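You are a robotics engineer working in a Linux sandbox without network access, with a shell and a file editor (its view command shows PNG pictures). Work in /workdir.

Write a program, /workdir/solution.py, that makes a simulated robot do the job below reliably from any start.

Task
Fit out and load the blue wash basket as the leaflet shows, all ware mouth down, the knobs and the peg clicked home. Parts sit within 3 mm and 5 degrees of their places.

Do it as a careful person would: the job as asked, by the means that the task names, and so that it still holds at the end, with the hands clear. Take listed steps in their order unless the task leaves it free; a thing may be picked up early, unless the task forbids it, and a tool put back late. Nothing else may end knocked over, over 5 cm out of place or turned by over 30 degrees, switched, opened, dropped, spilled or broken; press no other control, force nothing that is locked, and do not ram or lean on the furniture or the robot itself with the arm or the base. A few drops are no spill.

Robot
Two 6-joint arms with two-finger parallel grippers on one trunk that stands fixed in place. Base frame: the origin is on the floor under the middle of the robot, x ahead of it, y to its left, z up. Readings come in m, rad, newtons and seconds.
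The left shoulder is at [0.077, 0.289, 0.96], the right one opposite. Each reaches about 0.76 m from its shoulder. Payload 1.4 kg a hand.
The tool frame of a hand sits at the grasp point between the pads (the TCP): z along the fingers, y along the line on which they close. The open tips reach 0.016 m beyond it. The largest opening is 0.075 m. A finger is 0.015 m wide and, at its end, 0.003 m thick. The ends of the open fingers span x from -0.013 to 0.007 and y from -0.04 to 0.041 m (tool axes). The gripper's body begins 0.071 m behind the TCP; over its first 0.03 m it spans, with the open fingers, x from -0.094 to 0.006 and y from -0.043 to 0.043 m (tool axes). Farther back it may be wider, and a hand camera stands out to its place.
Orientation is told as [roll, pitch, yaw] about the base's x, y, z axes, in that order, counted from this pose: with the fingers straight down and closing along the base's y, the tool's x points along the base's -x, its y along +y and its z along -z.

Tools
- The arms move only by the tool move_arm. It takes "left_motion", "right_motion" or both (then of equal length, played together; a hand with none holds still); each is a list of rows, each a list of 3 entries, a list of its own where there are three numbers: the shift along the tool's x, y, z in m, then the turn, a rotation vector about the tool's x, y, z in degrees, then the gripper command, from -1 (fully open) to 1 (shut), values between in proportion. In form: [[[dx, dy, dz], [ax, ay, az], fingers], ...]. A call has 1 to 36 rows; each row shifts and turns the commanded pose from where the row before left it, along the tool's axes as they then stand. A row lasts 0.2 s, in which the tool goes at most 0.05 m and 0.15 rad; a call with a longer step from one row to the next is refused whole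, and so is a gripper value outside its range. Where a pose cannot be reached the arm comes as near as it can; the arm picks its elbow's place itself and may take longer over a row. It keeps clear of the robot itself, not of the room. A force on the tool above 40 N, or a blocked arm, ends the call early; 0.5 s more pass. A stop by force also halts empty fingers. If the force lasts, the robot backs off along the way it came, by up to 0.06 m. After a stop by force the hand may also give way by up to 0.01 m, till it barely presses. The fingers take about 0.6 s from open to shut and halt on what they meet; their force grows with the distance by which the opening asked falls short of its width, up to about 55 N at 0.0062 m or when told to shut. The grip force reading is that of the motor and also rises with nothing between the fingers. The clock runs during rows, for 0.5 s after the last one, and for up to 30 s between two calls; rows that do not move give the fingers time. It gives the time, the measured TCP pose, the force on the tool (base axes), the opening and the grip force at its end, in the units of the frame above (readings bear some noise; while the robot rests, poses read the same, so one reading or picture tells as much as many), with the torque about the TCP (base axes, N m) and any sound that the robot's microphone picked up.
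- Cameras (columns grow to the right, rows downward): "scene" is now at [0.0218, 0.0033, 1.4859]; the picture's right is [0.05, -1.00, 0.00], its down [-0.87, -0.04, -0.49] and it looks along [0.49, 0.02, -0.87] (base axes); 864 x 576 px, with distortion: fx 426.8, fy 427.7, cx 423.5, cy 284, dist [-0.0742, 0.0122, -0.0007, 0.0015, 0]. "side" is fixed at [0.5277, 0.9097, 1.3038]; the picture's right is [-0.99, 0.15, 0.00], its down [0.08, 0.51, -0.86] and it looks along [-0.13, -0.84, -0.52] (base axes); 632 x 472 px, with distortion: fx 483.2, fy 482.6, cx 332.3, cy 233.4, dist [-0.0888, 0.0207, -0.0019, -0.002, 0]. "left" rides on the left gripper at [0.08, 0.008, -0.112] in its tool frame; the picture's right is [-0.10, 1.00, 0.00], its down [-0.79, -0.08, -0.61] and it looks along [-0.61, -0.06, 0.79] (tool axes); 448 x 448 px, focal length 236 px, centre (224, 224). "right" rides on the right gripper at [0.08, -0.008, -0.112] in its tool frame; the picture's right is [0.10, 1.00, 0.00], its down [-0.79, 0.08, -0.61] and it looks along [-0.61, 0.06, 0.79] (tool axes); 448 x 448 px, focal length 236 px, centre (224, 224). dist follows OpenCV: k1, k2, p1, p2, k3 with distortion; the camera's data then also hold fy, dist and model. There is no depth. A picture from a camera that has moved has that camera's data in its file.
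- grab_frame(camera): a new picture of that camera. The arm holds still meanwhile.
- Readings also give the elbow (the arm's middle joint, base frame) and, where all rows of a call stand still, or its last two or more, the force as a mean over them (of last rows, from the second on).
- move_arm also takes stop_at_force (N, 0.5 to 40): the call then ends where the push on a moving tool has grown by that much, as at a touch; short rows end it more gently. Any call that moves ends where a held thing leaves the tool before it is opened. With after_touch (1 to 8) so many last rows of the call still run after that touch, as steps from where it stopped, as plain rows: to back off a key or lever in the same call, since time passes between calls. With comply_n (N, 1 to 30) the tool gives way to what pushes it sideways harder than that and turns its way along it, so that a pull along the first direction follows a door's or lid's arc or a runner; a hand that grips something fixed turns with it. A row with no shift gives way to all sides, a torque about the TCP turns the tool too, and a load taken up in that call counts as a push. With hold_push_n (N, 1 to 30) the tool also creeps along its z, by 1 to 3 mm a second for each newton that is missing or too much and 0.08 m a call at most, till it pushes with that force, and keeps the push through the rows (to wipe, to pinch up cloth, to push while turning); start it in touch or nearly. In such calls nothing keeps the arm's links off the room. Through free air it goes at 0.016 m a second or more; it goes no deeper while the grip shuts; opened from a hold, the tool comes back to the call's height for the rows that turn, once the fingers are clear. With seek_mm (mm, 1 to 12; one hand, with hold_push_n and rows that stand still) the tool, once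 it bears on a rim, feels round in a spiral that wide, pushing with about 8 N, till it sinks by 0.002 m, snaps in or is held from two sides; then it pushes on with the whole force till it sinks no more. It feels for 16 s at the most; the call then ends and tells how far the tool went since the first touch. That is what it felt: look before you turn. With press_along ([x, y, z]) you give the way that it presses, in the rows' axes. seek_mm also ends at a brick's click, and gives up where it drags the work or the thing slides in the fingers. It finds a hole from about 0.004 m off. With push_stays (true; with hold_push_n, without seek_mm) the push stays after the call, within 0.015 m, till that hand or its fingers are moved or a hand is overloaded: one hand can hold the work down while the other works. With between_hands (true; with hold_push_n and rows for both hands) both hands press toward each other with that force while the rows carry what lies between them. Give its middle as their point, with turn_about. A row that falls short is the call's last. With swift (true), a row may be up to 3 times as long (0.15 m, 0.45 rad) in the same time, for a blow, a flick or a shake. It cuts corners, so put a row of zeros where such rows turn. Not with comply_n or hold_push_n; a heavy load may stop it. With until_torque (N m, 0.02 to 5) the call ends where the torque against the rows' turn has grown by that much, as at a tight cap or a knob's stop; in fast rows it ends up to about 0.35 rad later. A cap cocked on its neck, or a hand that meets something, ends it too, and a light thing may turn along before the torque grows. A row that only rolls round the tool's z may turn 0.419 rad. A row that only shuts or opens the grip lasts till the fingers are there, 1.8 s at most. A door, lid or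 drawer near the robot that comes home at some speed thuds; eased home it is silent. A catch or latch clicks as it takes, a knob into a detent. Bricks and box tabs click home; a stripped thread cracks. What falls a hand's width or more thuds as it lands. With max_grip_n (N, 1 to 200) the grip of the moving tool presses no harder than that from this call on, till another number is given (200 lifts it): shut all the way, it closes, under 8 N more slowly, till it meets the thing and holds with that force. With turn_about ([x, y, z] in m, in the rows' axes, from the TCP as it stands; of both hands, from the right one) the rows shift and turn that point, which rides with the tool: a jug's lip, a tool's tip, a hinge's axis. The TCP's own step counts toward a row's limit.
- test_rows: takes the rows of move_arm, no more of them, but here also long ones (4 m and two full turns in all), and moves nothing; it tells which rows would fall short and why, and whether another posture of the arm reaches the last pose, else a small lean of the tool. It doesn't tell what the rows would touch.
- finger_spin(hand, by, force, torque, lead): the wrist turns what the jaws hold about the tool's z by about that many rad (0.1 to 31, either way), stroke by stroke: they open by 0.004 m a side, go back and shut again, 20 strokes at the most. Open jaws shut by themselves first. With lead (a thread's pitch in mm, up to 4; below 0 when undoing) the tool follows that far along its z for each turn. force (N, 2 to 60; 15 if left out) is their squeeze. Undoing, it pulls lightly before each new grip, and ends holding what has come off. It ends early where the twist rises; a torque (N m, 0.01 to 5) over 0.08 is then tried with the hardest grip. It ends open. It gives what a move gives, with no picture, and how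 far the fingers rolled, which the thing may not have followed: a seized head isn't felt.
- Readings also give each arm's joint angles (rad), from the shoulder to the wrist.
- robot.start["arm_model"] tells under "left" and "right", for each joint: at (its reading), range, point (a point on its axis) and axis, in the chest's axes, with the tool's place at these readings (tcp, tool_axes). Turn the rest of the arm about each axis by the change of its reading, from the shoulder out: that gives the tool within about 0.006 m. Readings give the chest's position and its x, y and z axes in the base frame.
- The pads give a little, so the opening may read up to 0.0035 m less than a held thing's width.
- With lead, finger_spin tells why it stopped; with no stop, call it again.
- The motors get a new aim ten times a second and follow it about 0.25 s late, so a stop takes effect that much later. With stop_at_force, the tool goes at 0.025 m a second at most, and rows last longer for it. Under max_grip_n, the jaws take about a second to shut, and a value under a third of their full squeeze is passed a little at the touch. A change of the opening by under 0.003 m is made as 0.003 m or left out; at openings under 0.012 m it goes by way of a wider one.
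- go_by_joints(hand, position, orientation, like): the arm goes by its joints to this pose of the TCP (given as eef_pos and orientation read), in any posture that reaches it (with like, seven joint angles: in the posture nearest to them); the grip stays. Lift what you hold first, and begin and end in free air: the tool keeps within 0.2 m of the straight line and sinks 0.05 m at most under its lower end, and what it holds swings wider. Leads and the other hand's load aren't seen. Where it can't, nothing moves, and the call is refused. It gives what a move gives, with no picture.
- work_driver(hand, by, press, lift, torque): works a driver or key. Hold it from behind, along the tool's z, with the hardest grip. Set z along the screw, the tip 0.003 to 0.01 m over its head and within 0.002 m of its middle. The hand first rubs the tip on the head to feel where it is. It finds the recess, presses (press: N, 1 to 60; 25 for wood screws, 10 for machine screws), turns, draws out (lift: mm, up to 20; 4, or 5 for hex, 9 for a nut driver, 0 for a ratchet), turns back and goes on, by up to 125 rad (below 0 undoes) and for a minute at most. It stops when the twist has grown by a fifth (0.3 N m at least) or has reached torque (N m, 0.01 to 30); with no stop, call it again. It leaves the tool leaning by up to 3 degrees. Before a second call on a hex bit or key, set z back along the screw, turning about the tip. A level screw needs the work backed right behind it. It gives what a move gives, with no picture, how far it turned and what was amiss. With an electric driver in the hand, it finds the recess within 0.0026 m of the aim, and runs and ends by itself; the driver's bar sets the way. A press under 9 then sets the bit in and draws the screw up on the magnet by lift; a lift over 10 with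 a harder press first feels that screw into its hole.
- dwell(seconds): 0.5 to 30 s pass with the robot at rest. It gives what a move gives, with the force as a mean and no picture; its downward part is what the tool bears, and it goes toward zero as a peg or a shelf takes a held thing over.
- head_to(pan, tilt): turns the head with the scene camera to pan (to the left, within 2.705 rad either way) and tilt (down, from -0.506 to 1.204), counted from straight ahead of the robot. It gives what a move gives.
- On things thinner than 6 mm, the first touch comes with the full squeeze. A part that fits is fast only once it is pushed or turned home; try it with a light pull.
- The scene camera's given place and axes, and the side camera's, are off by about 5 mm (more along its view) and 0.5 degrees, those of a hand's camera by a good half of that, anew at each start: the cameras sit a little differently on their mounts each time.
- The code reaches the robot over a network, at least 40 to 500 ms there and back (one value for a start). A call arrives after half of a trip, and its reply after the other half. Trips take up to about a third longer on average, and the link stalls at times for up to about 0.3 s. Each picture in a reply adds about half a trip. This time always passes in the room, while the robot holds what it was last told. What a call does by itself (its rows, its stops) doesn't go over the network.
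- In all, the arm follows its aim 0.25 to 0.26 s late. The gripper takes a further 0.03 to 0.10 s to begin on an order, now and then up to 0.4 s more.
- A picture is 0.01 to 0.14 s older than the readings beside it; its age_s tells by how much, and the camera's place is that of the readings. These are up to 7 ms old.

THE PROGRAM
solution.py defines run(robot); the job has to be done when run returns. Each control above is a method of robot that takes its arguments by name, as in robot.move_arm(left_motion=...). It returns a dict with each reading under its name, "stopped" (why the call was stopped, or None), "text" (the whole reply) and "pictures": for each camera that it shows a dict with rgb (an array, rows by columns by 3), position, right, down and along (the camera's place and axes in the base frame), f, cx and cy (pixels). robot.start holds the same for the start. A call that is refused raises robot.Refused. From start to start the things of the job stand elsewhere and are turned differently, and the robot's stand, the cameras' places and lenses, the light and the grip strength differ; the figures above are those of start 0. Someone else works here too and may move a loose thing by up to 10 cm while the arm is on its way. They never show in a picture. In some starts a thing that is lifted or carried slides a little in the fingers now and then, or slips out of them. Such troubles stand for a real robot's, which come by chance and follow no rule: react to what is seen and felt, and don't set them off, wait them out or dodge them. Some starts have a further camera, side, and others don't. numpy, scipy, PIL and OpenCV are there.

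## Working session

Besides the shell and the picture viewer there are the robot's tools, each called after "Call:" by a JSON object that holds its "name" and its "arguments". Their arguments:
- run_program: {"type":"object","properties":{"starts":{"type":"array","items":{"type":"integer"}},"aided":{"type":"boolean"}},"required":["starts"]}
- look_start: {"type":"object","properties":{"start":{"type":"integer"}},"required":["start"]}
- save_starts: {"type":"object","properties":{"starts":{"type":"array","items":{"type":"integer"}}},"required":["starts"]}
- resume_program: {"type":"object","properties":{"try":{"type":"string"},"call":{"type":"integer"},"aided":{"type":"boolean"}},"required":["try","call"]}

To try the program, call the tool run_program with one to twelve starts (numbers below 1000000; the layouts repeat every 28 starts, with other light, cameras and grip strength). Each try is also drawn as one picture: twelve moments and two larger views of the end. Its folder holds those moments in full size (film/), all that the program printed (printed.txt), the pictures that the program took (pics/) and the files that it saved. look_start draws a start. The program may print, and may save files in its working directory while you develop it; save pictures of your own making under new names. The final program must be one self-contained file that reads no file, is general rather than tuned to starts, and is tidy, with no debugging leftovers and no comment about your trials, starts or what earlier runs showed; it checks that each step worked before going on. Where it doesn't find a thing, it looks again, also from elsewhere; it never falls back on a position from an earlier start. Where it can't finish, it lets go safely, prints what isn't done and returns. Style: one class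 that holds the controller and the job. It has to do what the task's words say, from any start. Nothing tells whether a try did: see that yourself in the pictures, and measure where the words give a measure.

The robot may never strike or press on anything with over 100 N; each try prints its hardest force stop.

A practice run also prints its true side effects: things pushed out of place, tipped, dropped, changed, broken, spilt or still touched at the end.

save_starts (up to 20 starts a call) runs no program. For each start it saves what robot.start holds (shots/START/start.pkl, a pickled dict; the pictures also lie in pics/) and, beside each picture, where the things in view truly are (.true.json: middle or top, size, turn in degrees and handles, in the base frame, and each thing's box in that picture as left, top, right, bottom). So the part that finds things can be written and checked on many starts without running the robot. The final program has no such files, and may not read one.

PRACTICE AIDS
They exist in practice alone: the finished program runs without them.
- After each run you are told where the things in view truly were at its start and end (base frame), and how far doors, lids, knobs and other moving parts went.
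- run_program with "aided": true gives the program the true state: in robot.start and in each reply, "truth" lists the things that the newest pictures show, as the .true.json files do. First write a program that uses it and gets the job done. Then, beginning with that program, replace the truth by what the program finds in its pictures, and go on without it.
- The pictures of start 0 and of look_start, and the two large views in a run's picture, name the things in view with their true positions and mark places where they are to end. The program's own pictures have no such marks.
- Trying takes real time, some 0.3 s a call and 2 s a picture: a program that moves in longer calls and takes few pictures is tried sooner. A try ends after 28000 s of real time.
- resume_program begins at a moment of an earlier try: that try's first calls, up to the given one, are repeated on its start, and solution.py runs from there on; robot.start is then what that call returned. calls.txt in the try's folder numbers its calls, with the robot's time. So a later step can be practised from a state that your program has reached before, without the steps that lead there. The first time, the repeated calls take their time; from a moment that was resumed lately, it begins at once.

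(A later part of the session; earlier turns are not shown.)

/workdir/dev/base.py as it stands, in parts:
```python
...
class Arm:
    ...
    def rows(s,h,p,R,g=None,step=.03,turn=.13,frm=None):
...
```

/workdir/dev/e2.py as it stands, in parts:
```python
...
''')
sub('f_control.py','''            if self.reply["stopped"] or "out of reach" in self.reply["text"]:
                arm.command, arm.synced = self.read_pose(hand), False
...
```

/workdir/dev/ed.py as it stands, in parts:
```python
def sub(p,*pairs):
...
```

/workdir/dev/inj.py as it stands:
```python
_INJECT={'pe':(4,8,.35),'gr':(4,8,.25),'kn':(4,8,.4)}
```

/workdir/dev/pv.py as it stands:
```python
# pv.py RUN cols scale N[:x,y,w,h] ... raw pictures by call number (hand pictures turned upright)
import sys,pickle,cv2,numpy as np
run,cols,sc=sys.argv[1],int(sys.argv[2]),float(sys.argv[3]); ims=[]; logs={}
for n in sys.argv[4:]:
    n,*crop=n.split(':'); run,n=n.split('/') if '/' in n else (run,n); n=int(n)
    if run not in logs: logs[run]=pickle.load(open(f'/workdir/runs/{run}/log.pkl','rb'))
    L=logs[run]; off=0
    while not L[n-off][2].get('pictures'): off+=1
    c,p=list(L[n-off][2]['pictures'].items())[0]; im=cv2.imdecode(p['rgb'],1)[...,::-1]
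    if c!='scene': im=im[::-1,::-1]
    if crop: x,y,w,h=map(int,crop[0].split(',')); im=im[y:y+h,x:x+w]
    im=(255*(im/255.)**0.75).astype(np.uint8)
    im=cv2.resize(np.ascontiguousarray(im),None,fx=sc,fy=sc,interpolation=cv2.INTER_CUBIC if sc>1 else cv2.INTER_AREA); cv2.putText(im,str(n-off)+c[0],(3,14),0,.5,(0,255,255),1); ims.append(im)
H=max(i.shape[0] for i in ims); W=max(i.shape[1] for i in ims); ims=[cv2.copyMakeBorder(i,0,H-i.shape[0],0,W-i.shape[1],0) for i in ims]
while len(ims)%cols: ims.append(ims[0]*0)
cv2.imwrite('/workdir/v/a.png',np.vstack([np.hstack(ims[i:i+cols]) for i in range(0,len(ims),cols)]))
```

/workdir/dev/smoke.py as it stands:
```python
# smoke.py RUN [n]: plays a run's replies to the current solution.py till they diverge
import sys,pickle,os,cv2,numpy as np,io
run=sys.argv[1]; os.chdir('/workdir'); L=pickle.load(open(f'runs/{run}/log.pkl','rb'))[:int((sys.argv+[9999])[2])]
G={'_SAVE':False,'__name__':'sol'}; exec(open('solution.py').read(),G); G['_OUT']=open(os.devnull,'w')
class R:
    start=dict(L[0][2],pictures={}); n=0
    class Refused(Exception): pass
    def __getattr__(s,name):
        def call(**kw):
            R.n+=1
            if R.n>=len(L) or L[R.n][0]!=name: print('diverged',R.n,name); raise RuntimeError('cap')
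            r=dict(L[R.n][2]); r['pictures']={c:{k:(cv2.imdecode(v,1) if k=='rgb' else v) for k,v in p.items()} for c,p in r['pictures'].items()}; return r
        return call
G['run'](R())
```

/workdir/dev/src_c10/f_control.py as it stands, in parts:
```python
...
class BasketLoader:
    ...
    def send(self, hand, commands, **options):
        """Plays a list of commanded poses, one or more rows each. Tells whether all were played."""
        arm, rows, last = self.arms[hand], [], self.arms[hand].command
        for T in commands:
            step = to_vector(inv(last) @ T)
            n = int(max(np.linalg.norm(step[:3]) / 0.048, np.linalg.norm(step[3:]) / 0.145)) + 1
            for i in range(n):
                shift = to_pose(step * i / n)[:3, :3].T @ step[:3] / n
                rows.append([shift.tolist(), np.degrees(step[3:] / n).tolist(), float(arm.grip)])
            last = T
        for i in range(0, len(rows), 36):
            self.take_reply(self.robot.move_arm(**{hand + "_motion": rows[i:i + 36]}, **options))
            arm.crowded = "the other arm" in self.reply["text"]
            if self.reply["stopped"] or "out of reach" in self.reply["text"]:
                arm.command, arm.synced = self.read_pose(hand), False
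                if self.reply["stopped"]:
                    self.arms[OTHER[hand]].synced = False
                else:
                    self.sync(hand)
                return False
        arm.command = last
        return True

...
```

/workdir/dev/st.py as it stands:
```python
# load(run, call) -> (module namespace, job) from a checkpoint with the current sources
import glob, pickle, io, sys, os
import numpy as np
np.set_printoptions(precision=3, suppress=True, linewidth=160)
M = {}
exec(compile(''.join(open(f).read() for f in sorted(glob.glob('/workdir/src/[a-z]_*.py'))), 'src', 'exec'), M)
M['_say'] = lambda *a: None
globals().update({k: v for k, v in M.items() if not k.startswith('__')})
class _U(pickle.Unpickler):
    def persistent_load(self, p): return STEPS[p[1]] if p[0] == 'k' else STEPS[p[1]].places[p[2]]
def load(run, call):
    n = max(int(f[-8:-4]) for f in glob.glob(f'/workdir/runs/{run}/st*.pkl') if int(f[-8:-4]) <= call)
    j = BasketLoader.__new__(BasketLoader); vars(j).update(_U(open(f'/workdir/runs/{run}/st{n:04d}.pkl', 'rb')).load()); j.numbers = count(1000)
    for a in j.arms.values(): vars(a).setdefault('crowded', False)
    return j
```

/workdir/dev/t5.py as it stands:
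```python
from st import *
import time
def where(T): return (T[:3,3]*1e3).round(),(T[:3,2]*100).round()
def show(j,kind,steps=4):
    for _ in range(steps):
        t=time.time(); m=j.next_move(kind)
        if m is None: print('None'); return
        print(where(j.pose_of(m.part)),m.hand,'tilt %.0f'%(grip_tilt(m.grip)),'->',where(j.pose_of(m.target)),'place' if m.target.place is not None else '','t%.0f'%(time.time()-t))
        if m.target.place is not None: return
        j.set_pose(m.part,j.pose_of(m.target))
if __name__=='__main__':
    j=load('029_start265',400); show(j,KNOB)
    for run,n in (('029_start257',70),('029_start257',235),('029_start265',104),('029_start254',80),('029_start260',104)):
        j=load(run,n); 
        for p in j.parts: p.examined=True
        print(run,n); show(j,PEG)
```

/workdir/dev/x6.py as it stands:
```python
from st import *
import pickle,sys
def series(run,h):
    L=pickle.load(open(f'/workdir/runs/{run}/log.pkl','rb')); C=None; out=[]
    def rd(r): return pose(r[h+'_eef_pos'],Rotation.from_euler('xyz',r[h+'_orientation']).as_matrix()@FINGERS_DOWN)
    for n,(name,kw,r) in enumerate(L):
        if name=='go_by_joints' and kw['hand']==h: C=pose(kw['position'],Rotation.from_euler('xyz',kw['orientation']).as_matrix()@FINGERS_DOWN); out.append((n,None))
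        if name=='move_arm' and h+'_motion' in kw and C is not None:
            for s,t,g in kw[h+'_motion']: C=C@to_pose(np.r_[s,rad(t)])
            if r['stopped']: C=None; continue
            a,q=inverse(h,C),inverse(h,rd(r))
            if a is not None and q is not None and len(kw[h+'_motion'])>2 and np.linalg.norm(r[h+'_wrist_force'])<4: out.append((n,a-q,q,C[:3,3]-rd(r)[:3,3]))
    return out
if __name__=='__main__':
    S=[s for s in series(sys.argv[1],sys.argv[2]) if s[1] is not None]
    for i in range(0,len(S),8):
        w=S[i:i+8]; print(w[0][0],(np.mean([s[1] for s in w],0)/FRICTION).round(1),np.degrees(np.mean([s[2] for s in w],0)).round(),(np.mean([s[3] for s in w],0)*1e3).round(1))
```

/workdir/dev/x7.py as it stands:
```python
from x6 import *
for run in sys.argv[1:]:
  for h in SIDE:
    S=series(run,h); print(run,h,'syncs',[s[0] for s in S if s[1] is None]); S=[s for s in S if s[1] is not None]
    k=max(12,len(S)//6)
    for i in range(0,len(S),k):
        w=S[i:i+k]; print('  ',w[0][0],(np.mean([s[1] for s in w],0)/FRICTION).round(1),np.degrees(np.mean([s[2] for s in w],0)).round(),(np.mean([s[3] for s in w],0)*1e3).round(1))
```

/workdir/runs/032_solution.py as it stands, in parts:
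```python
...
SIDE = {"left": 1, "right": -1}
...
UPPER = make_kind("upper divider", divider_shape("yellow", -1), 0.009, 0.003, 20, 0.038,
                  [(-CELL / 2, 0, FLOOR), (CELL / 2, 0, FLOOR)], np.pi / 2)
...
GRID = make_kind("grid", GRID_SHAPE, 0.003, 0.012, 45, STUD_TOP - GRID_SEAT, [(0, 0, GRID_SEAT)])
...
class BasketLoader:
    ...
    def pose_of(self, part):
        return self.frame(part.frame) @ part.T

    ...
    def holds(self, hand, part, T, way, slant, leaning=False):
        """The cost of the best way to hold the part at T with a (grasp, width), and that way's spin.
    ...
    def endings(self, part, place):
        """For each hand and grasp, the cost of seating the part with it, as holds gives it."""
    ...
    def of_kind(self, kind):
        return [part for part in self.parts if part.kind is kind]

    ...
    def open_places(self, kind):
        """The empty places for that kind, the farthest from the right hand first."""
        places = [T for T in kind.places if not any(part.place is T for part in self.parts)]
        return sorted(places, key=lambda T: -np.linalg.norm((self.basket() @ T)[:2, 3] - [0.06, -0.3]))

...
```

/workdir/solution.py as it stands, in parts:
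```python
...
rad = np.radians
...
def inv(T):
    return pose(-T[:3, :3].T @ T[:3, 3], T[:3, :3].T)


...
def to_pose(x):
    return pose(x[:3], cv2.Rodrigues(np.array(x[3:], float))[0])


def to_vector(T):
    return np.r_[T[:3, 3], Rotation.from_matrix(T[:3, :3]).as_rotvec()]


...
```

```bash
cd /workdir/dev; sed -i 's/C=C@to_pose(np.r_\[s,rad(t)\])/C=C@to_pose(np.r_[np.round(s,4),rad(np.round(t,2))])/' x6.py; python3 x7.py 032_start279 028_start233 028_start231
```

```text
032_start279 left syncs [1, 251]
   2 [ 0.9 -0.2 -0.1 -0.3  0.4  0.5] [14. 31. 80. 60. 90. -5.] [ 0.1 -1.1  0.3]
   30 [ 0.4  0.7 -0.8 -0.3  0.7 -0.1] [ 18.  29. 107.  17.  95.   1.] [ 1.1 -0.7 -1.7]
   172 [-0.1 -0.1 -0.1 -0.2 -0.3  0.2] [26. 41. 90. 43. 90. -7.] [ 0.6 -0.6  1. ]
   209 [ 3.1 -0.2  0.9 -0.8  0.  -0.1] [ 0. 17. 87. 55. 83. -7.] [-0.3 -0.6 -3.2]
   328 [ 0.1 -0.  -0.  -0.6  0.1  0.3] [33. 36. 82. 49. 96.  0.] [ 0.6 -0.3  0.6]
   366 [-0.  -0.4  0.  -0.6 -0.4 -0.3] [  3.  23.  86.  64.  84. -10.] [ 0.6 -0.6  2.1]
032_start279 right syncs [3]
   4 [-0.2  0.   0.1 -0.5  0.1 -0.2] [ 22.  28. 107.  26.  93.   0.] [ 0.2  0.1 -0.2]
   79 [ 0.   0.2  0.4  0.2 -0.1 -0.1] [ 10.  18. 142. -24.  95.  11.] [-2.  -0.3 -2.2]
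   130 [ 0.3  0.2  0.   0.2 -0.1  0. ] [ 22.  25. 105.  24.  99.  -1.] [-1.5  0.2 -1.6]
   240 [-0.7 -0.  -0.2 -0.1 -0.5 -0.4] [ 28.  37.  88.  41. 100. -30.] [0.7 0.7 0.3]
   298 [-0.2  0.2 -0.2  0.2 -0.1 -0.3] [35. 40. 69. 57. 88. 11.] [-0.  -0.1 -0.7]
   415 [-0.6  0.2 -0.3 -0.1  0.1  0.1] [ 34.  46.  72.  56.  87. -17.] [ 0.8 -0.3 -0.7]
   460 [-2.1  0.1  0.4  0.  -1.2  0.6] [  5.  12.  74.  77.  87. -40.] [-0.5  0.2 -2.8]
028_start233 left syncs [1]
   2 [-0.7  0.   0.3 -0.3 -0.2 -0.1] [16. 21. 89. 56. 87.  4.] [-0.2  0.2 -0.6]
   145 [-0.1  0.1 -0.7  0.3  0.1 -0.3] [18. 44. 73. 56. 89.  5.] [ 0.9 -0.   0.6]
   205 [ 0.1  0.1 -0.1 -0.1  0.1  0.3] [32. 48. 69. 59. 90. -7.] [-0.3 -0.2 -0.1]
   271 [ 0.  -0.   0.4 -0.2  0.3  0. ] [21. 34. 77. 55. 93. 33.] [-1.   0.4 -0.6]
   400 [-0.3  0.4 -0.3 -0.2 -0.3 -0.3] [ -1.  -7. 103.  51.  83. -14.] [-0.7 -0.5 -1.6]
   730 [-0.1 -0.6  0.2 -0.5 -0.9  0. ] [ 16.  38.  76.  37.  71. -32.] [ 0.  -0.7  4.1]
   848 [ 1.1 -0.5 -1.   1.7  0.6  1.5] [-29. -30.  99.  78.  90.  -2.] [-2.5 -1.9  2.8]
028_start233 right syncs [3]
   4 [ 0.   0.2  0.1 -0.1 -0.1  0.1] [17. 33. 99. 35. 90.  3.] [-0.2  0.  -1.1]
   137 [ 0.1 -0.2  0.  -0.8  0.   0.1] [26. 43. 69. 45. 86. -5.] [1.  0.9 1.7]
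   409 [-0.5 -0.3  0.2 -0.7 -0.1  0.1] [19. 48. 69. 42. 86. -5.] [ 0.9 -0.1  2. ]
   509 [ 0.2  0.3 -0.3 -0.3  0.5  0.1] [27. 50. 66. 48. 94. 15.] [ 0.6  0.1 -1.3]
   602 [ 0.5  0.1 -0.1 -0.5  0.2  0.2] [30. 38. 87. 36. 86. -2.] [ 0.3  0.6 -0.5]
   702 [ 0.4  0.1 -0.1 -0.2  0.1 -0. ] [21. 41. 77. 52. 86.  8.] [ 0.2  0.3 -0.4]
   844 [-0.3 -0.3 -0.7  1.  -0.1 -0.2] [ 7. 22. 74. 73. 89. -1.] [0.4 1.3 1.8]
028_start231 left syncs [1, 619]
   2 [-0.4  0.3 -0.2 -0.1  0.1  0.1] [ 7. 25. 90. 54. 83. 21.] [ 0.2  0.  -1.7]
   169 [ 0.6  0.1 -0.  -0.1  0.2  0.1] [ 18.  32.  94.  49.  87. -27.] [-0.4 -0.4 -0.4]
   250 [-0.6  0.3 -0.1 -0.1 -0.4  0. ] [ 7. 34. 92. 51. 85. 27.] [-0.2  0.  -1.4]
   323 [-0.4  0.3 -0.1 -0.2 -0.4 -0.3] [23. 31. 84. 47. 85. -2.] [-0.2  0.2 -1.5]
   447 [ 3.9 -0.5  0.1 -0.5  1.   2.6] [  1.  26.  79.  58.  77. -27.] [-0.1 -1.4  0.7]
   719 [ 0.2  0.1 -0.1 -0.2  0.  -0.1] [37. 41. 74. 53. 89. 18.] [-0.1 -0.1 -0.9]
   826 [-3.5 -0.5  0.6 -0.8 -0.9 -1.5] [-32. -29.  98.  78.  86.  -4.] [-0.9  1.   0.3]
028_start231 right syncs [3]
   4 [-0.   0.  -0.  -0.1  0.   0.2] [ 24.  26. 106.  46.  91.  -7.] [-0.1  0.3 -0.3]
   123 [-0.3  0.   0.1 -0.3  0.1 -0.1] [ 25.  18. 100.  33.  83. -14.] [-0.7 -0.  -0.4]
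   398 [ 0.9  0.2 -0.1 -0.4  0.2  0.2] [31. 38. 79. 32. 92.  2.] [-0.4  1.2 -1.2]
   501 [ 0.5 -0.2  0.2 -0.4  0.4 -0. ] [ 41.  48.  69.  48. 102.  37.] [0.1 0.4 1.2]
   574 [-0.6  0.3  0.1 -0.7 -0.3 -0.3] [43. 46. 72. 38. 93.  5.] [ 0.3 -0.3 -2.4]
   653 [-0.1 -0.  -0.3 -0.  -0.   0.1] [39. 37. 81. 43. 92. 15.] [0.4 0.8 0.6]
   794 [-0.6 -0.3  0.2 -0.5  0.  -0.4] [  9. -14. 109.  56.  90.  -8.] [-1.   0.4  1. ]
```

```bash
cd /workdir/dev; python3 - <<'E'
from ed import sub
sub('f_control.py', '''        """Plays a list of commanded poses, one or more rows each. Tells whether all were played."""''',
'''        """Plays a list of commanded poses, one or more rows each. Tells whether all were played.

        The robot takes rows to 0.1 mm and 0.01 degrees, so what rounding leaves over goes into the next row.
        """''',
'''            for i in range(n):
                shift = to_pose(step * i / n)[:3, :3].T @ step[:3] / n
                rows.append([shift.tolist(), np.degrees(step[3:] / n).tolist(), float(arm.grip)])
            last = T
''', '''            for rows_left in range(n, 0, -1):
                step = to_vector(inv(last) @ T) / rows_left
                shift, turn = step[:3].round(4), np.degrees(step[3:]).round(2)
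                rows.append([shift.tolist(), turn.tolist(), float(arm.grip)])
                last = last @ to_pose(np.r_[shift, rad(turn)])
''')
E
cd /workdir; echo "_INJECT={'lo':(4,8,.35),'up':(4,8,.35),'n':2}" > dev/inj.py; CAP=900 HOOK=dev/inj.py ./dev.sh lo,up; export OMP_NUM_THREADS=1; python3 dev/smoke.py 028_start230 130 | tail -5; cp solution.py runs/033_solution.py
```

```text
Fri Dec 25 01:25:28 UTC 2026
diverged 59 grab_frame
cpu 29 calls 59
```

Call:
{"name": "run_program", "arguments": {"starts": [295,297,298,299,301,304,305,306]}}

```text
start 295: the program ran to its end; ended at 440 s after 216 calls; force stops 0; side effects: none; picture: runs/033_start295/film.png
truly, at the start (base frame, m): wash basket middle [0.426, 0.02, 0.789], turned -3.0 degrees; lower divider middle [0.36, 0.308, 0.767], turned -90.0 degrees; upper divider middle [0.428, 0.307, 0.767], turned -90.0 degrees; lower divider middle [0.394, 0.307, 0.767], turned -90.0 degrees; upper divider middle [0.462, 0.307, 0.767], turned -90.0 degrees; sauce pot middle [0.518, -0.26, 0.779], turned -90.0 degrees; sauce pot middle [0.435, -0.177, 0.779], turned -90.0 degrees; sauce pot middle [0.601, -0.343, 0.779], turned -90.0 degrees; tasting cup middle [0.435, -0.343, 0.781], turned -90.0 degrees; tasting cup middle [0.601, -0.177, 0.781], turned -90.0 degrees; tasting cup middle [0.435, -0.26, 0.781], turned -90.0 degrees; milk pot middle [0.518, -0.343, 0.779], turned -90.0 degrees; milk pot middle [0.518, -0.177, 0.779], turned -90.0 degrees; milk pot middle [0.601, -0.26, 0.779], turned -90.0 degrees; hold-down grid middle [0.575, 0.307, 0.761], turned -90.0 degrees; lock knob middle [0.314, -0.133, 0.754], turned -63.0 degrees
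truly, at the end (base frame, m): wash basket middle [0.398, 0.006, 0.789], turned -90.0 degrees; lower divider middle [0.441, 0.006, 0.767], turned -90.0 degrees; upper divider middle [0.408, 0.039, 0.767], turned 0.0 degrees; lower divider middle [0.375, 0.006, 0.767], turned -90.0 degrees; upper divider middle [0.409, -0.027, 0.767], turned 0.0 degrees; sauce pot middle [0.518, -0.26, 0.779], turned -90.0 degrees; sauce pot middle [0.435, -0.177, 0.779], turned -90.0 degrees; sauce pot middle [0.601, -0.343, 0.779], turned -90.0 degrees; tasting cup middle [0.435, -0.343, 0.781], turned -90.0 degrees; tasting cup middle [0.601, -0.177, 0.781], turned -90.0 degrees; tasting cup middle [0.435, -0.26, 0.781], turned -90.0 degrees; milk pot middle [0.518, -0.343, 0.779], turned -90.0 degrees; milk pot middle [0.518, -0.177, 0.779], turned -90.0 degrees; milk pot middle [0.601, -0.26, 0.779], turned -90.0 degrees; hold-down grid middle [0.575, 0.307, 0.761], turned -90.0 degrees; lock knob middle [0.314, -0.133, 0.754], turned -63.0 degrees
Not done: 1 x peg
Not done: 3 x sauce pot
Not done: 3 x tasting cup
Not done: 3 x milk pot
Not done: 1 x grid
Not done: 2 x knob
cpu 51 calls 216

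start 297: the program ran to its end; ended at 452 s after 228 calls; force stops 0; side effects: none; picture: runs/033_start297/film.png
truly, at the start (base frame, m): wash basket middle [0.414, 0.153, 0.789], turned 70.0 degrees; lower divider middle [0.311, 0.456, 0.767], turned -89.0 degrees; upper divider middle [0.379, 0.457, 0.767], turned -89.0 degrees; lower divider middle [0.345, 0.457, 0.767], turned -89.0 degrees; upper divider middle [0.413, 0.458, 0.767], turned -89.0 degrees; sauce pot middle [0.468, -0.16, 0.779], turned -90.0 degrees; sauce pot middle [0.385, -0.077, 0.779], turned -90.0 degrees; sauce pot middle [0.551, -0.243, 0.779], turned -90.0 degrees; tasting cup middle [0.385, -0.243, 0.781], turned -90.0 degrees; tasting cup middle [0.551, -0.077, 0.781], turned -90.0 degrees; tasting cup middle [0.385, -0.16, 0.781], turned -90.0 degrees; milk pot middle [0.468, -0.243, 0.779], turned -90.0 degrees; milk pot middle [0.468, -0.077, 0.779], turned -90.0 degrees; milk pot middle [0.551, -0.16, 0.779], turned -90.0 degrees; hold-down grid middle [0.6, 0.487, 0.761], turned 177.0 degrees; lock knob middle [0.31, -0.077, 0.758], turned -90.0 degrees
truly, at the end (base frame, m): wash basket middle [0.395, 0.101, 0.789], turned -89.0 degrees; lower divider middle [0.438, 0.102, 0.767], turned 91.0 degrees; upper divider middle [0.405, 0.069, 0.767], turned -179.0 degrees; lower divider middle [0.371, 0.101, 0.767], turned 91.0 degrees; upper divider middle [0.404, 0.135, 0.767], turned -179.0 degrees; sauce pot middle [0.468, -0.16, 0.779], turned -90.0 degrees; sauce pot middle [0.385, -0.077, 0.779], turned -90.0 degrees; sauce pot middle [0.551, -0.243, 0.779], turned -90.0 degrees; tasting cup middle [0.385, -0.243, 0.781], turned -90.0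 degrees; tasting cup middle [0.551, -0.077, 0.781], turned -90.0 degrees; tasting cup middle [0.385, -0.16, 0.781], turned -90.0 degrees; milk pot middle [0.468, -0.243, 0.779], turned -90.0 degrees; milk pot middle [0.468, -0.077, 0.779], turned -90.0 degrees; milk pot middle [0.551, -0.16, 0.779], turned -90.0 degrees; hold-down grid middle [0.599, 0.487, 0.761], turned 177.0 degrees; lock knob middle [0.31, -0.077, 0.758], turned -90.0 degrees
Not done: 1 x peg
Not done: 3 x sauce pot
Not done: 3 x tasting cup
Not done: 3 x milk pot
Not done: 1 x grid
Not done: 2 x knob
cpu 65 calls 228

start 298: the program ran to its end; ended at 457 s after 233 calls; force stops 0; side effects: none; picture: runs/033_start298/film.png
truly, at the start (base frame, m): wash basket middle [0.403, 0.166, 0.789], turned 0.0 degrees; lower divider middle [0.35, 0.445, 0.767], turned -90.0 degrees; upper divider middle [0.418, 0.445, 0.767], turned -90.0 degrees; lower divider middle [0.384, 0.445, 0.767], turned -90.0 degrees; upper divider middle [0.452, 0.445, 0.767], turned -90.0 degrees; sauce pot middle [0.53, -0.158, 0.779], turned -87.0 degrees; sauce pot middle [0.443, -0.079, 0.779], turned -87.0 degrees; sauce pot middle [0.616, -0.237, 0.779], turned -87.0 degrees; tasting cup middle [0.45, -0.244, 0.781], turned -87.0 degrees; tasting cup middle [0.609, -0.071, 0.781], turned -87.0 degrees; tasting cup middle [0.447, -0.162, 0.781], turned -87.0 degrees; milk pot middle [0.533, -0.241, 0.779], turned -87.0 degrees; milk pot middle [0.526, -0.075, 0.779], turned -87.0 degrees; milk pot middle [0.613, -0.154, 0.779], turned -87.0 degrees; hold-down grid middle [0.565, 0.445, 0.761], turned -90.0 degrees; lock knob middle [0.37, -0.051, 0.758], turned -48.0 degrees
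truly, at the end (base frame, m): wash basket middle [0.396, 0.108, 0.789], turned -89.0 degrees; lower divider middle [0.439, 0.108, 0.767], turned 91.0 degrees; upper divider middle [0.407, 0.075, 0.767], turned -179.0 degrees; lower divider middle [0.373, 0.107, 0.767], turned 91.0 degrees; upper divider middle [0.405, 0.141, 0.767], turned -179.0 degrees; sauce pot middle [0.53, -0.158, 0.779], turned -87.0 degrees; sauce pot middle [0.443, -0.079, 0.779], turned -87.0 degrees; sauce pot middle [0.616, -0.237, 0.779], turned -87.0 degrees; tasting cup middle [0.45, -0.244, 0.781], turned -87.0 degrees; tasting cup middle [0.609, -0.071, 0.781], turned -87.0 degrees; tasting cup middle [0.447, -0.162, 0.781], turned -87.0 degrees; milk pot middle [0.533, -0.241, 0.779], turned -87.0 degrees; milk pot middle [0.526, -0.075, 0.779], turned -87.0 degrees; milk pot middle [0.613, -0.154, 0.779], turned -87.0 degrees; hold-down grid middle [0.565, 0.445, 0.761], turned -90.0 degrees; lock knob middle [0.37, -0.051, 0.758], turned -48.0 degrees
Not done: 1 x peg
Not done: 3 x sauce pot
Not done: 3 x tasting cup
Not done: 3 x milk pot
Not done: 1 x grid
Not done: 2 x knob
cpu 57 calls 233

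start 299: the program ran to its end; ended at 467 s after 244 calls; force stops 0; side effects: none; picture: runs/033_start299/film.png
truly, at the start (base frame, m): wash basket middle [0.489, 0.12, 0.789], turned -92.0 degrees; lower divider middle [0.349, 0.399, 0.767], turned -90.0 degrees; upper divider middle [0.417, 0.4, 0.767], turned -90.0 degrees; lower divider middle [0.383, 0.4, 0.767], turned -90.0 degrees; upper divider middle [0.451, 0.4, 0.767], turned -90.0 degrees; sauce pot middle [0.518, -0.21, 0.779], turned -90.0 degrees; sauce pot middle [0.435, -0.127, 0.779], turned -90.0 degrees; sauce pot middle [0.601, -0.293, 0.779], turned -90.0 degrees; tasting cup middle [0.435, -0.293, 0.781], turned -90.0 degrees; tasting cup middle [0.601, -0.127, 0.781], turned -90.0 degrees; tasting cup middle [0.435, -0.21, 0.781], turned -90.0 degrees; milk pot middle [0.518, -0.293, 0.779], turned -90.0 degrees; milk pot middle [0.518, -0.127, 0.779], turned -90.0 degrees; milk pot middle [0.601, -0.21, 0.779], turned -90.0 degrees; hold-down grid middle [0.598, 0.468, 0.761], turned 108.0 degrees; lock knob middle [0.311, -0.223, 0.75], turned -144.0 degrees
truly, at the end (base frame, m): wash basket middle [0.4, 0.053, 0.789], turned -89.0 degrees; lower divider middle [0.443, 0.054, 0.767], turned 90.0 degrees; upper divider middle [0.41, 0.021, 0.767], turned -179.0 degrees; lower divider middle [0.377, 0.054, 0.767], turned 90.0 degrees; upper divider middle [0.409, 0.086, 0.767], turned -180.0 degrees; sauce pot middle [0.518, -0.21, 0.779], turned -90.0 degrees; sauce pot middle [0.435, -0.127, 0.779], turned -90.0 degrees; sauce pot middle [0.601, -0.293, 0.779], turned -90.0 degrees; tasting cup middle [0.435, -0.293, 0.781], turned -90.0 degrees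; tasting cup middle [0.601, -0.127, 0.781], turned -90.0 degrees; tasting cup middle [0.435, -0.21, 0.781], turned -90.0 degrees; milk pot middle [0.518, -0.293, 0.779], turned -90.0 degrees; milk pot middle [0.518, -0.127, 0.779], turned -90.0 degrees; milk pot middle [0.601, -0.21, 0.779], turned -90.0 degrees; hold-down grid middle [0.598, 0.468, 0.761], turned 108.0 degrees; lock knob middle [0.311, -0.223, 0.75], turned -144.0 degrees
Not done: 1 x peg
Not done: 3 x sauce pot
Not done: 3 x tasting cup
Not done: 3 x milk pot
Not done: 1 x grid
Not done: 2 x knob
cpu 62 calls 244

start 301: the program ran to its end; ended at 431 s after 218 calls; force stops 0; side effects: none; picture: runs/033_start301/film.png
truly, at the start (base frame, m): wash basket middle [0.517, 0.035, 0.789], turned 177.0 degrees; lower divider middle [0.407, 0.381, 0.767], turned -93.0 degrees; upper divider middle [0.475, 0.377, 0.767], turned -93.0 degrees; lower divider middle [0.441, 0.379, 0.767], turned -93.0 degrees; upper divider middle [0.509, 0.376, 0.767], turned -93.0 degrees; sauce pot middle [0.568, -0.26, 0.779], turned -90.0 degrees; sauce pot middle [0.485, -0.177, 0.779], turned -90.0 degrees; sauce pot middle [0.651, -0.343, 0.779], turned -90.0 degrees; tasting cup middle [0.485, -0.343, 0.781], turned -90.0 degrees; tasting cup middle [0.651, -0.177, 0.781], turned -90.0 degrees; tasting cup middle [0.485, -0.26, 0.781], turned -90.0 degrees; milk pot middle [0.568, -0.343, 0.779], turned -90.0 degrees; milk pot middle [0.568, -0.177, 0.779], turned -90.0 degrees; milk pot middle [0.651, -0.26, 0.779], turned -90.0 degrees; hold-down grid middle [0.68, 0.424, 0.761], turned -165.0 degrees; lock knob middle [0.364, -0.177, 0.754], turned -12.0 degrees
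truly, at the end (base frame, m): wash basket middle [0.436, 0.001, 0.789], turned -93.0 degrees; lower divider middle [0.479, -0.001, 0.767], turned 87.0 degrees; upper divider middle [0.447, 0.034, 0.767], turned 177.0 degrees; lower divider middle [0.413, 0.002, 0.767], turned 87.0 degrees; upper divider middle [0.445, -0.032, 0.767], turned 177.0 degrees; sauce pot middle [0.568, -0.26, 0.779], turned -90.0 degrees; sauce pot middle [0.485, -0.177, 0.779], turned -90.0 degrees; sauce pot middle [0.651, -0.343, 0.779], turned -90.0 degrees; tasting cup middle [0.485, -0.343, 0.781], turned -90.0 degrees; tasting cup middle [0.651, -0.177, 0.781], turned -90.0 degrees; tasting cup middle [0.485, -0.26, 0.781], turned -90.0 degrees; milk pot middle [0.568, -0.343, 0.779], turned -90.0 degrees; milk pot middle [0.568, -0.177, 0.779], turned -90.0 degrees; milk pot middle [0.651, -0.26, 0.779], turned -90.0 degrees; hold-down grid middle [0.679, 0.424, 0.761], turned -165.0 degrees; lock knob middle [0.364, -0.177, 0.754], turned -12.0 degrees
Not done: 1 x peg
Not done: 3 x sauce pot
Not done: 3 x tasting cup
Not done: 3 x milk pot
Not done: 1 x grid
Not done: 2 x knob
cpu 75 calls 218

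start 304: the program ran to its end; ended at 441 s after 215 calls; force stops 0; side effects: none; picture: runs/033_start304/film.png
truly, at the start (base frame, m): wash basket middle [0.437, 0.156, 0.789], turned -86.0 degrees; lower divider middle [0.308, 0.442, 0.767], turned -90.0 degrees; upper divider middle [0.376, 0.443, 0.767], turned -90.0 degrees; lower divider middle [0.342, 0.442, 0.767], turned -90.0 degrees; upper divider middle [0.41, 0.443, 0.767], turned -90.0 degrees; sauce pot middle [0.475, -0.143, 0.779], turned -96.0 degrees; sauce pot middle [0.402, -0.052, 0.779], turned -96.0 degrees; sauce pot middle [0.549, -0.235, 0.779], turned -96.0 degrees; tasting cup middle [0.384, -0.217, 0.781], turned -96.0 degrees; tasting cup middle [0.567, -0.07, 0.781], turned -96.0 degrees; tasting cup middle [0.393, -0.134, 0.781], turned -96.0 degrees; milk pot middle [0.466, -0.226, 0.779], turned -96.0 degrees; milk pot middle [0.484, -0.061, 0.779], turned -96.0 degrees; milk pot middle [0.558, -0.152, 0.779], turned -96.0 degrees; hold-down grid middle [0.522, 0.512, 0.761], turned -93.0 degrees; lock knob middle [0.311, -0.029, 0.758], turned -130.0 degrees
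truly, at the end (base frame, m): wash basket middle [0.395, 0.132, 0.789], turned -90.0 degrees; lower divider middle [0.438, 0.132, 0.767], turned 90.0 degrees; upper divider middle [0.405, 0.165, 0.767], turned 180.0 degrees; lower divider middle [0.372, 0.132, 0.767], turned 90.0 degrees; upper divider middle [0.405, 0.099, 0.767], turned 180.0 degrees; sauce pot middle [0.475, -0.143, 0.779], turned -96.0 degrees; sauce pot middle [0.402, -0.052, 0.779], turned -96.0 degrees; sauce pot middle [0.549, -0.235, 0.779], turned -96.0 degrees; tasting cup middle [0.384, -0.217, 0.781], turned -96.0 degrees; tasting cup middle [0.567, -0.07, 0.781], turned -96.0 degrees; tasting cup middle [0.393, -0.134, 0.781], turned -96.0 degrees; milk pot middle [0.466, -0.226, 0.779], turned -96.0 degrees; milk pot middle [0.484, -0.061, 0.779], turned -96.0 degrees; milk pot middle [0.558, -0.152, 0.779], turned -96.0 degrees; hold-down grid middle [0.521, 0.512, 0.761], turned -93.0 degrees; lock knob middle [0.311, -0.029, 0.758], turned -130.0 degrees
Not done: 1 x peg
Not done: 3 x sauce pot
Not done: 3 x tasting cup
Not done: 3 x milk pot
Not done: 1 x grid
Not done: 2 x knob
cpu 52 calls 215

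start 305: the program ran to its end; ended at 537 s after 241 calls; force stops 0; side effects: none; picture: runs/033_start305/film.png
truly, at the start (base frame, m): wash basket middle [0.559, 0.098, 0.789], turned 174.0 degrees; lower divider middle [0.398, 0.402, 0.767], turned -83.0 degrees; upper divider middle [0.466, 0.41, 0.767], turned -83.0 degrees; lower divider middle [0.432, 0.406, 0.767], turned -83.0 degrees; upper divider middle [0.5, 0.414, 0.767], turned -83.0 degrees; sauce pot middle [0.584, -0.205, 0.779], turned -90.0 degrees; sauce pot middle [0.501, -0.123, 0.779], turned -90.0 degrees; sauce pot middle [0.667, -0.288, 0.779], turned -90.0 degrees; tasting cup middle [0.501, -0.289, 0.781], turned -90.0 degrees; tasting cup middle [0.667, -0.122, 0.781], turned -90.0 degrees; tasting cup middle [0.501, -0.206, 0.781], turned -90.0 degrees; milk pot middle [0.584, -0.288, 0.779], turned -90.0 degrees; milk pot middle [0.584, -0.122, 0.779], turned -90.0 degrees; milk pot middle [0.667, -0.205, 0.779], turned -90.0 degrees; hold-down grid middle [0.612, 0.428, 0.761], turned -83.0 degrees; lock knob middle [0.402, -0.109, 0.758], turned 101.0 degrees
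truly, at the end (base frame, m): wash basket middle [0.453, 0.05, 0.789], turned -92.0 degrees; lower divider middle [0.496, 0.048, 0.767], turned 88.0 degrees; upper divider middle [0.462, 0.016, 0.767], turned 177.0 degrees; lower divider middle [0.431, 0.051, 0.767], turned 88.0 degrees; upper divider middle [0.465, 0.082, 0.767], turned 178.0 degrees; sauce pot middle [0.584, -0.205, 0.779], turned -90.0 degrees; sauce pot middle [0.501, -0.123, 0.779], turned -90.0 degrees; sauce pot middle [0.667, -0.288, 0.779], turned -90.0 degrees; tasting cup middle [0.501, -0.289, 0.781], turned -90.0 degrees; tasting cup middle [0.667, -0.122, 0.781], turned -90.0 degrees; tasting cup middle [0.501, -0.206, 0.781], turned -90.0 degrees; milk pot middle [0.584, -0.288, 0.779], turned -90.0 degrees; milk pot middle [0.584, -0.122, 0.779], turned -90.0 degrees; milk pot middle [0.667, -0.205, 0.779], turned -90.0 degrees; hold-down grid middle [0.611, 0.428, 0.761], turned -83.0 degrees; lock knob middle [0.402, -0.109, 0.758], turned 101.0 degrees
Not done: 1 x peg
Not done: 3 x sauce pot
Not done: 3 x tasting cup
Not done: 3 x milk pot
Not done: 1 x grid
Not done: 2 x knob
cpu 58 calls 241

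start 306: the program ran to its end; ended at 417 s after 199 calls; force stops 0; side effects: none; picture: runs/033_start306/film.png
truly, at the start (base frame, m): wash basket middle [0.55, 0.144, 0.789], turned -1.0 degrees; lower divider middle [0.41, 0.452, 0.767], turned -91.0 degrees; upper divider middle [0.477, 0.451, 0.767], turned -91.0 degrees; lower divider middle [0.443, 0.452, 0.767], turned -91.0 degrees; upper divider middle [0.511, 0.451, 0.767], turned -91.0 degrees; sauce pot middle [0.579, -0.165, 0.779], turned -88.0 degrees; sauce pot middle [0.493, -0.085, 0.779], turned -88.0 degrees; sauce pot middle [0.664, -0.246, 0.779], turned -88.0 degrees; tasting cup middle [0.498, -0.251, 0.781], turned -88.0 degrees; tasting cup middle [0.659, -0.08, 0.781], turned -88.0 degrees; tasting cup middle [0.496, -0.168, 0.781], turned -88.0 degrees; milk pot middle [0.581, -0.248, 0.779], turned -88.0 degrees; milk pot middle [0.576, -0.082, 0.779], turned -88.0 degrees; milk pot middle [0.662, -0.163, 0.779], turned -88.0 degrees; hold-down grid middle [0.624, 0.449, 0.761], turned -91.0 degrees; lock knob middle [0.381, -0.024, 0.75], turned 8.0 degrees
truly, at the end (base frame, m): wash basket middle [0.441, 0.12, 0.789], turned -89.0 degrees; lower divider middle [0.484, 0.121, 0.767], turned 92.0 degrees; upper divider middle [0.45, 0.153, 0.767], turned -179.0 degrees; lower divider middle [0.418, 0.12, 0.767], turned 92.0 degrees; upper divider middle [0.533, 0.452, 0.758], turned -91.0 degrees; sauce pot middle [0.579, -0.165, 0.779], turned -88.0 degrees; sauce pot middle [0.493, -0.085, 0.779], turned -88.0 degrees; sauce pot middle [0.664, -0.246, 0.779], turned -88.0 degrees; tasting cup middle [0.498, -0.251, 0.781], turned -88.0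 degrees; tasting cup middle [0.659, -0.08, 0.781], turned -88.0 degrees; tasting cup middle [0.496, -0.168, 0.781], turned -88.0 degrees; milk pot middle [0.581, -0.248, 0.779], turned -88.0 degrees; milk pot middle [0.576, -0.082, 0.779], turned -88.0 degrees; milk pot middle [0.662, -0.163, 0.779], turned -88.0 degrees; hold-down grid middle [0.624, 0.449, 0.761], turned -91.0 degrees; lock knob middle [0.381, -0.024, 0.75], turned 8.0 degrees
Not done: 1 x peg
Not done: 1 x upper divider
Not done: 3 x sauce pot
Not done: 3 x tasting cup
Not done: 3 x milk pot
Not done: 1 x grid
Not done: 2 x knob
cpu 84 calls 199
```

```bash
cd /workdir; for s in 295 297 298 299 301 304 305 306; do echo == $s; grep -v '^[0-9]*|[0-9]*   ' runs/033_start$s/dbg.txt | grep -v 'drag\|calibrate\|holder\|survey\|examine knob\|examine peg\|pick True\|put True\|STEP\|CHECK.*True\|SOUND\|STOP stopped in row.*left the tool' | sed 's/ divider//; s/ax\[  0   0 100\]//g' | grep -v 'PLAN.*767\]  left tilt .* w3 -> place' | cut -c1-150; done
```

```text
== 295
== 297
100|223  put False
101|224  set_aside True
107|235  examine lower True [338 461 767]  x[ -2 100   0]  t7
152|314  put False
153|315  set_aside True
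159|327  examine upper True [373 460 767]  x[ -1 100   0]  t6
159|327 PLAN upper [406 462 766]  left tilt -0 w3 -> place [401 134 766]  t0
== 298
146|296  lift False roll -0 gone
146|296  put False
152|308  examine upper True [423 443 767]  x[  0 100   0]  t8
== 299
99|215  put False
100|216  set_aside True
106|228  examine lower True [376 394 767]  x[  0 100   0]  t7
155|308 PLAN upper [409 394 766]  left tilt -0 w3 -> place [403  79 766]  t0
169|330  lift False roll -0 gone
169|330  put False
175|342  examine upper True [409 394 767]  x[  0 100   0]  t5
175|342 PLAN upper [444 394 766]  left tilt -0 w3 -> place [403  79 766]  t0
== 301
113|254  lift False roll 0 gone
113|254  put False
119|266  examine lower True [440 380 767]  x[  6 100   0]  t6
155|330 PLAN upper [474 379 766]  left tilt -0 w3 -> place [451  28 766]  t0
184|374 PLAN upper [508 377 766]  left tilt 10 w3 -> place [448 -36 766]  t0
== 304
== 305
13|39  refind True [484 102 740]  164
162|368  put False
163|370  set_aside True
169|382  examine upper True [466 417 767]  x[-13  99   0]  t7
169|382 PLAN upper [500 421 766]  left tilt -0 w3 -> place [468  85 766]  t0
== 306
101|220  lift False roll -0 gone
101|220  put False
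107|231  examine lower True [439 446 767]  x[  2 100   0]  t7
191|369  put False
192|370  set_aside True
198|381  examine upper True [531 446 760] ax[ 98  -2 -20] x[  2 100   1]  t8
198|381 PLAN None
```

```bash
cd /workdir; python3 dev/pv.py 033_start306 2 1.3 195 197; cd dev; cat > x9.py <<'E'
from t5 import *
j=load('033_start306',199)
p=[p for p in j.of_kind(UPPER) if p.place is None][0]; print(j.pose_of(p)); p.fallen=True
ways=list(product(SIDE,UPPER.grasps))
begin=[j.holds(h,p,j.pose_of(p),G,0.35) for h,G in ways]
end=j.endings(p,j.open_places(UPPER)[0])
for (h,(G,w)),b,e in zip(ways,begin,end):
    if b[0]<np.inf or e[0]<np.inf: print(h,w,G[:3,3]*1e3,G[:3,2].round(2),'%.1f %.1f'%(b[0],e[0]))
print([ (where(j.pose_of(q))) for q in j.of_kind(GRID)], j.trays[1][1])
E
python3 x9.py
```

```text
[[ 0.02   0.203  0.979  0.531]
 [ 1.    -0.01  -0.018  0.446]
 [ 0.006  0.979 -0.203  0.76 ]
 [ 0.     0.     0.     1.   ]]
left 0.003 [-20.5   0.   18. ] [ 0.  0. -1.] inf 2.3
left 0.003 [-22.055   0.     17.776] [ 0.17  0.   -0.98] inf 3.5
left 0.003 [-23.257   0.     17.405] [ 0.31  0.   -0.95] inf 5.2
left 0.003 [-24.257   0.     16.945] [ 0.42  0.   -0.91] inf 26.6
left 0.003 [-25.064   0.     16.457] [ 0.52  0.   -0.86] inf 27.9
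left 0.003 [-25.695   0.     15.987] [ 0.59  0.   -0.81] inf 29.0
left 0.003 [-26.168   0.     15.573] [ 0.64  0.   -0.77] inf 29.3
left 0.038 [-51.36   -8.946   0.   ] [-0.45  0.89 -0.  ] 138.4 inf
left 0.038 [-53.308 -11.054   0.   ] [-0.24  0.97 -0.  ] inf 24.0
left 0.038 [-55.5 -12.4   0. ] [ 0.  1. -0.] inf 11.3
left 0.038 [-59.257 -12.245   0.   ] [ 0.42  0.91 -0.  ] inf 12.0
left 0.038 [-58.64   -8.946   0.   ] [ 0.45  0.89 -0.  ] inf 6.0
left 0.038 [-56.692 -11.054   0.   ] [ 0.24  0.97 -0.  ] inf 7.2
left 0.038 [-54.5 -12.4   0. ] [ 0.  1. -0.] inf 8.5
left 0.038 [-50.743 -12.245   0.   ] [-0.42  0.91 -0.  ] inf 11.6
left 0.038 [58.64  -8.946  0.   ] [-0.45  0.89 -0.  ] 139.2 7.4
left 0.038 [ 56.692 -11.054   0.   ] [-0.24  0.97 -0.  ] inf 9.8
left 0.038 [ 54.5 -12.4   0. ] [ 0.  1. -0.] inf 12.0
left 0.038 [ 55.5 -12.4   0. ] [ 0.  1. -0.] inf 11.8
left 0.038 [ 59.257 -12.245   0.   ] [-0.42  0.91 -0.  ] inf 11.0
right 0.003 [-23.257   0.     17.405] [ 0.31  0.   -0.95] inf 5.6
right 0.003 [-24.257   0.     16.945] [ 0.42  0.   -0.91] inf 26.8
right 0.003 [-25.064   0.     16.457] [ 0.52  0.   -0.86] inf 28.1
right 0.003 [-25.695   0.     15.987] [ 0.59  0.   -0.81] inf 29.2
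right 0.003 [-26.168   0.     15.573] [ 0.64  0.   -0.77] inf 29.5
right 0.038 [-55.5 -12.4   0. ] [ 0.  1. -0.] inf 10.6
right 0.038 [-59.257 -12.245   0.   ] [ 0.42  0.91 -0.  ] inf 10.6
right 0.038 [-58.64   -8.946   0.   ] [ 0.45  0.89 -0.  ] inf 6.2
right 0.038 [-56.692 -11.054   0.   ] [ 0.24  0.97 -0.  ] inf 7.3
right 0.038 [-54.5 -12.4   0. ] [ 0.  1. -0.] inf 10.0
right 0.038 [58.64  -8.946  0.   ] [-0.45  0.89 -0.  ] inf 4.9
right 0.038 [ 56.692 -11.054   0.   ] [-0.24  0.97 -0.  ] inf 6.1
right 0.038 [ 54.5 -12.4   0. ] [ 0.  1. -0.] inf 7.4
right 0.038 [ 50.743 -12.245   0.   ] [ 0.42  0.91 -0.  ] inf 11.4
right 0.038 [ 53.308 -11.054   0.   ] [ 0.24  0.97 -0.  ] inf 23.8
right 0.038 [ 55.5 -12.4   0. ] [ 0.  1. -0.] inf 11.2
right 0.038 [ 59.257 -12.245   0.   ] [-0.42  0.91 -0.  ] inf 11.7
[(array([621., 446., 761.]), array([  0.,  -0., 100.]))] [[ 1.     0.024  0.     0.457]
 [-0.024  1.     0.     0.445]
 [ 0.     0.     1.     0.74 ]
 [ 0.     0.     0.     1.   ]]
```

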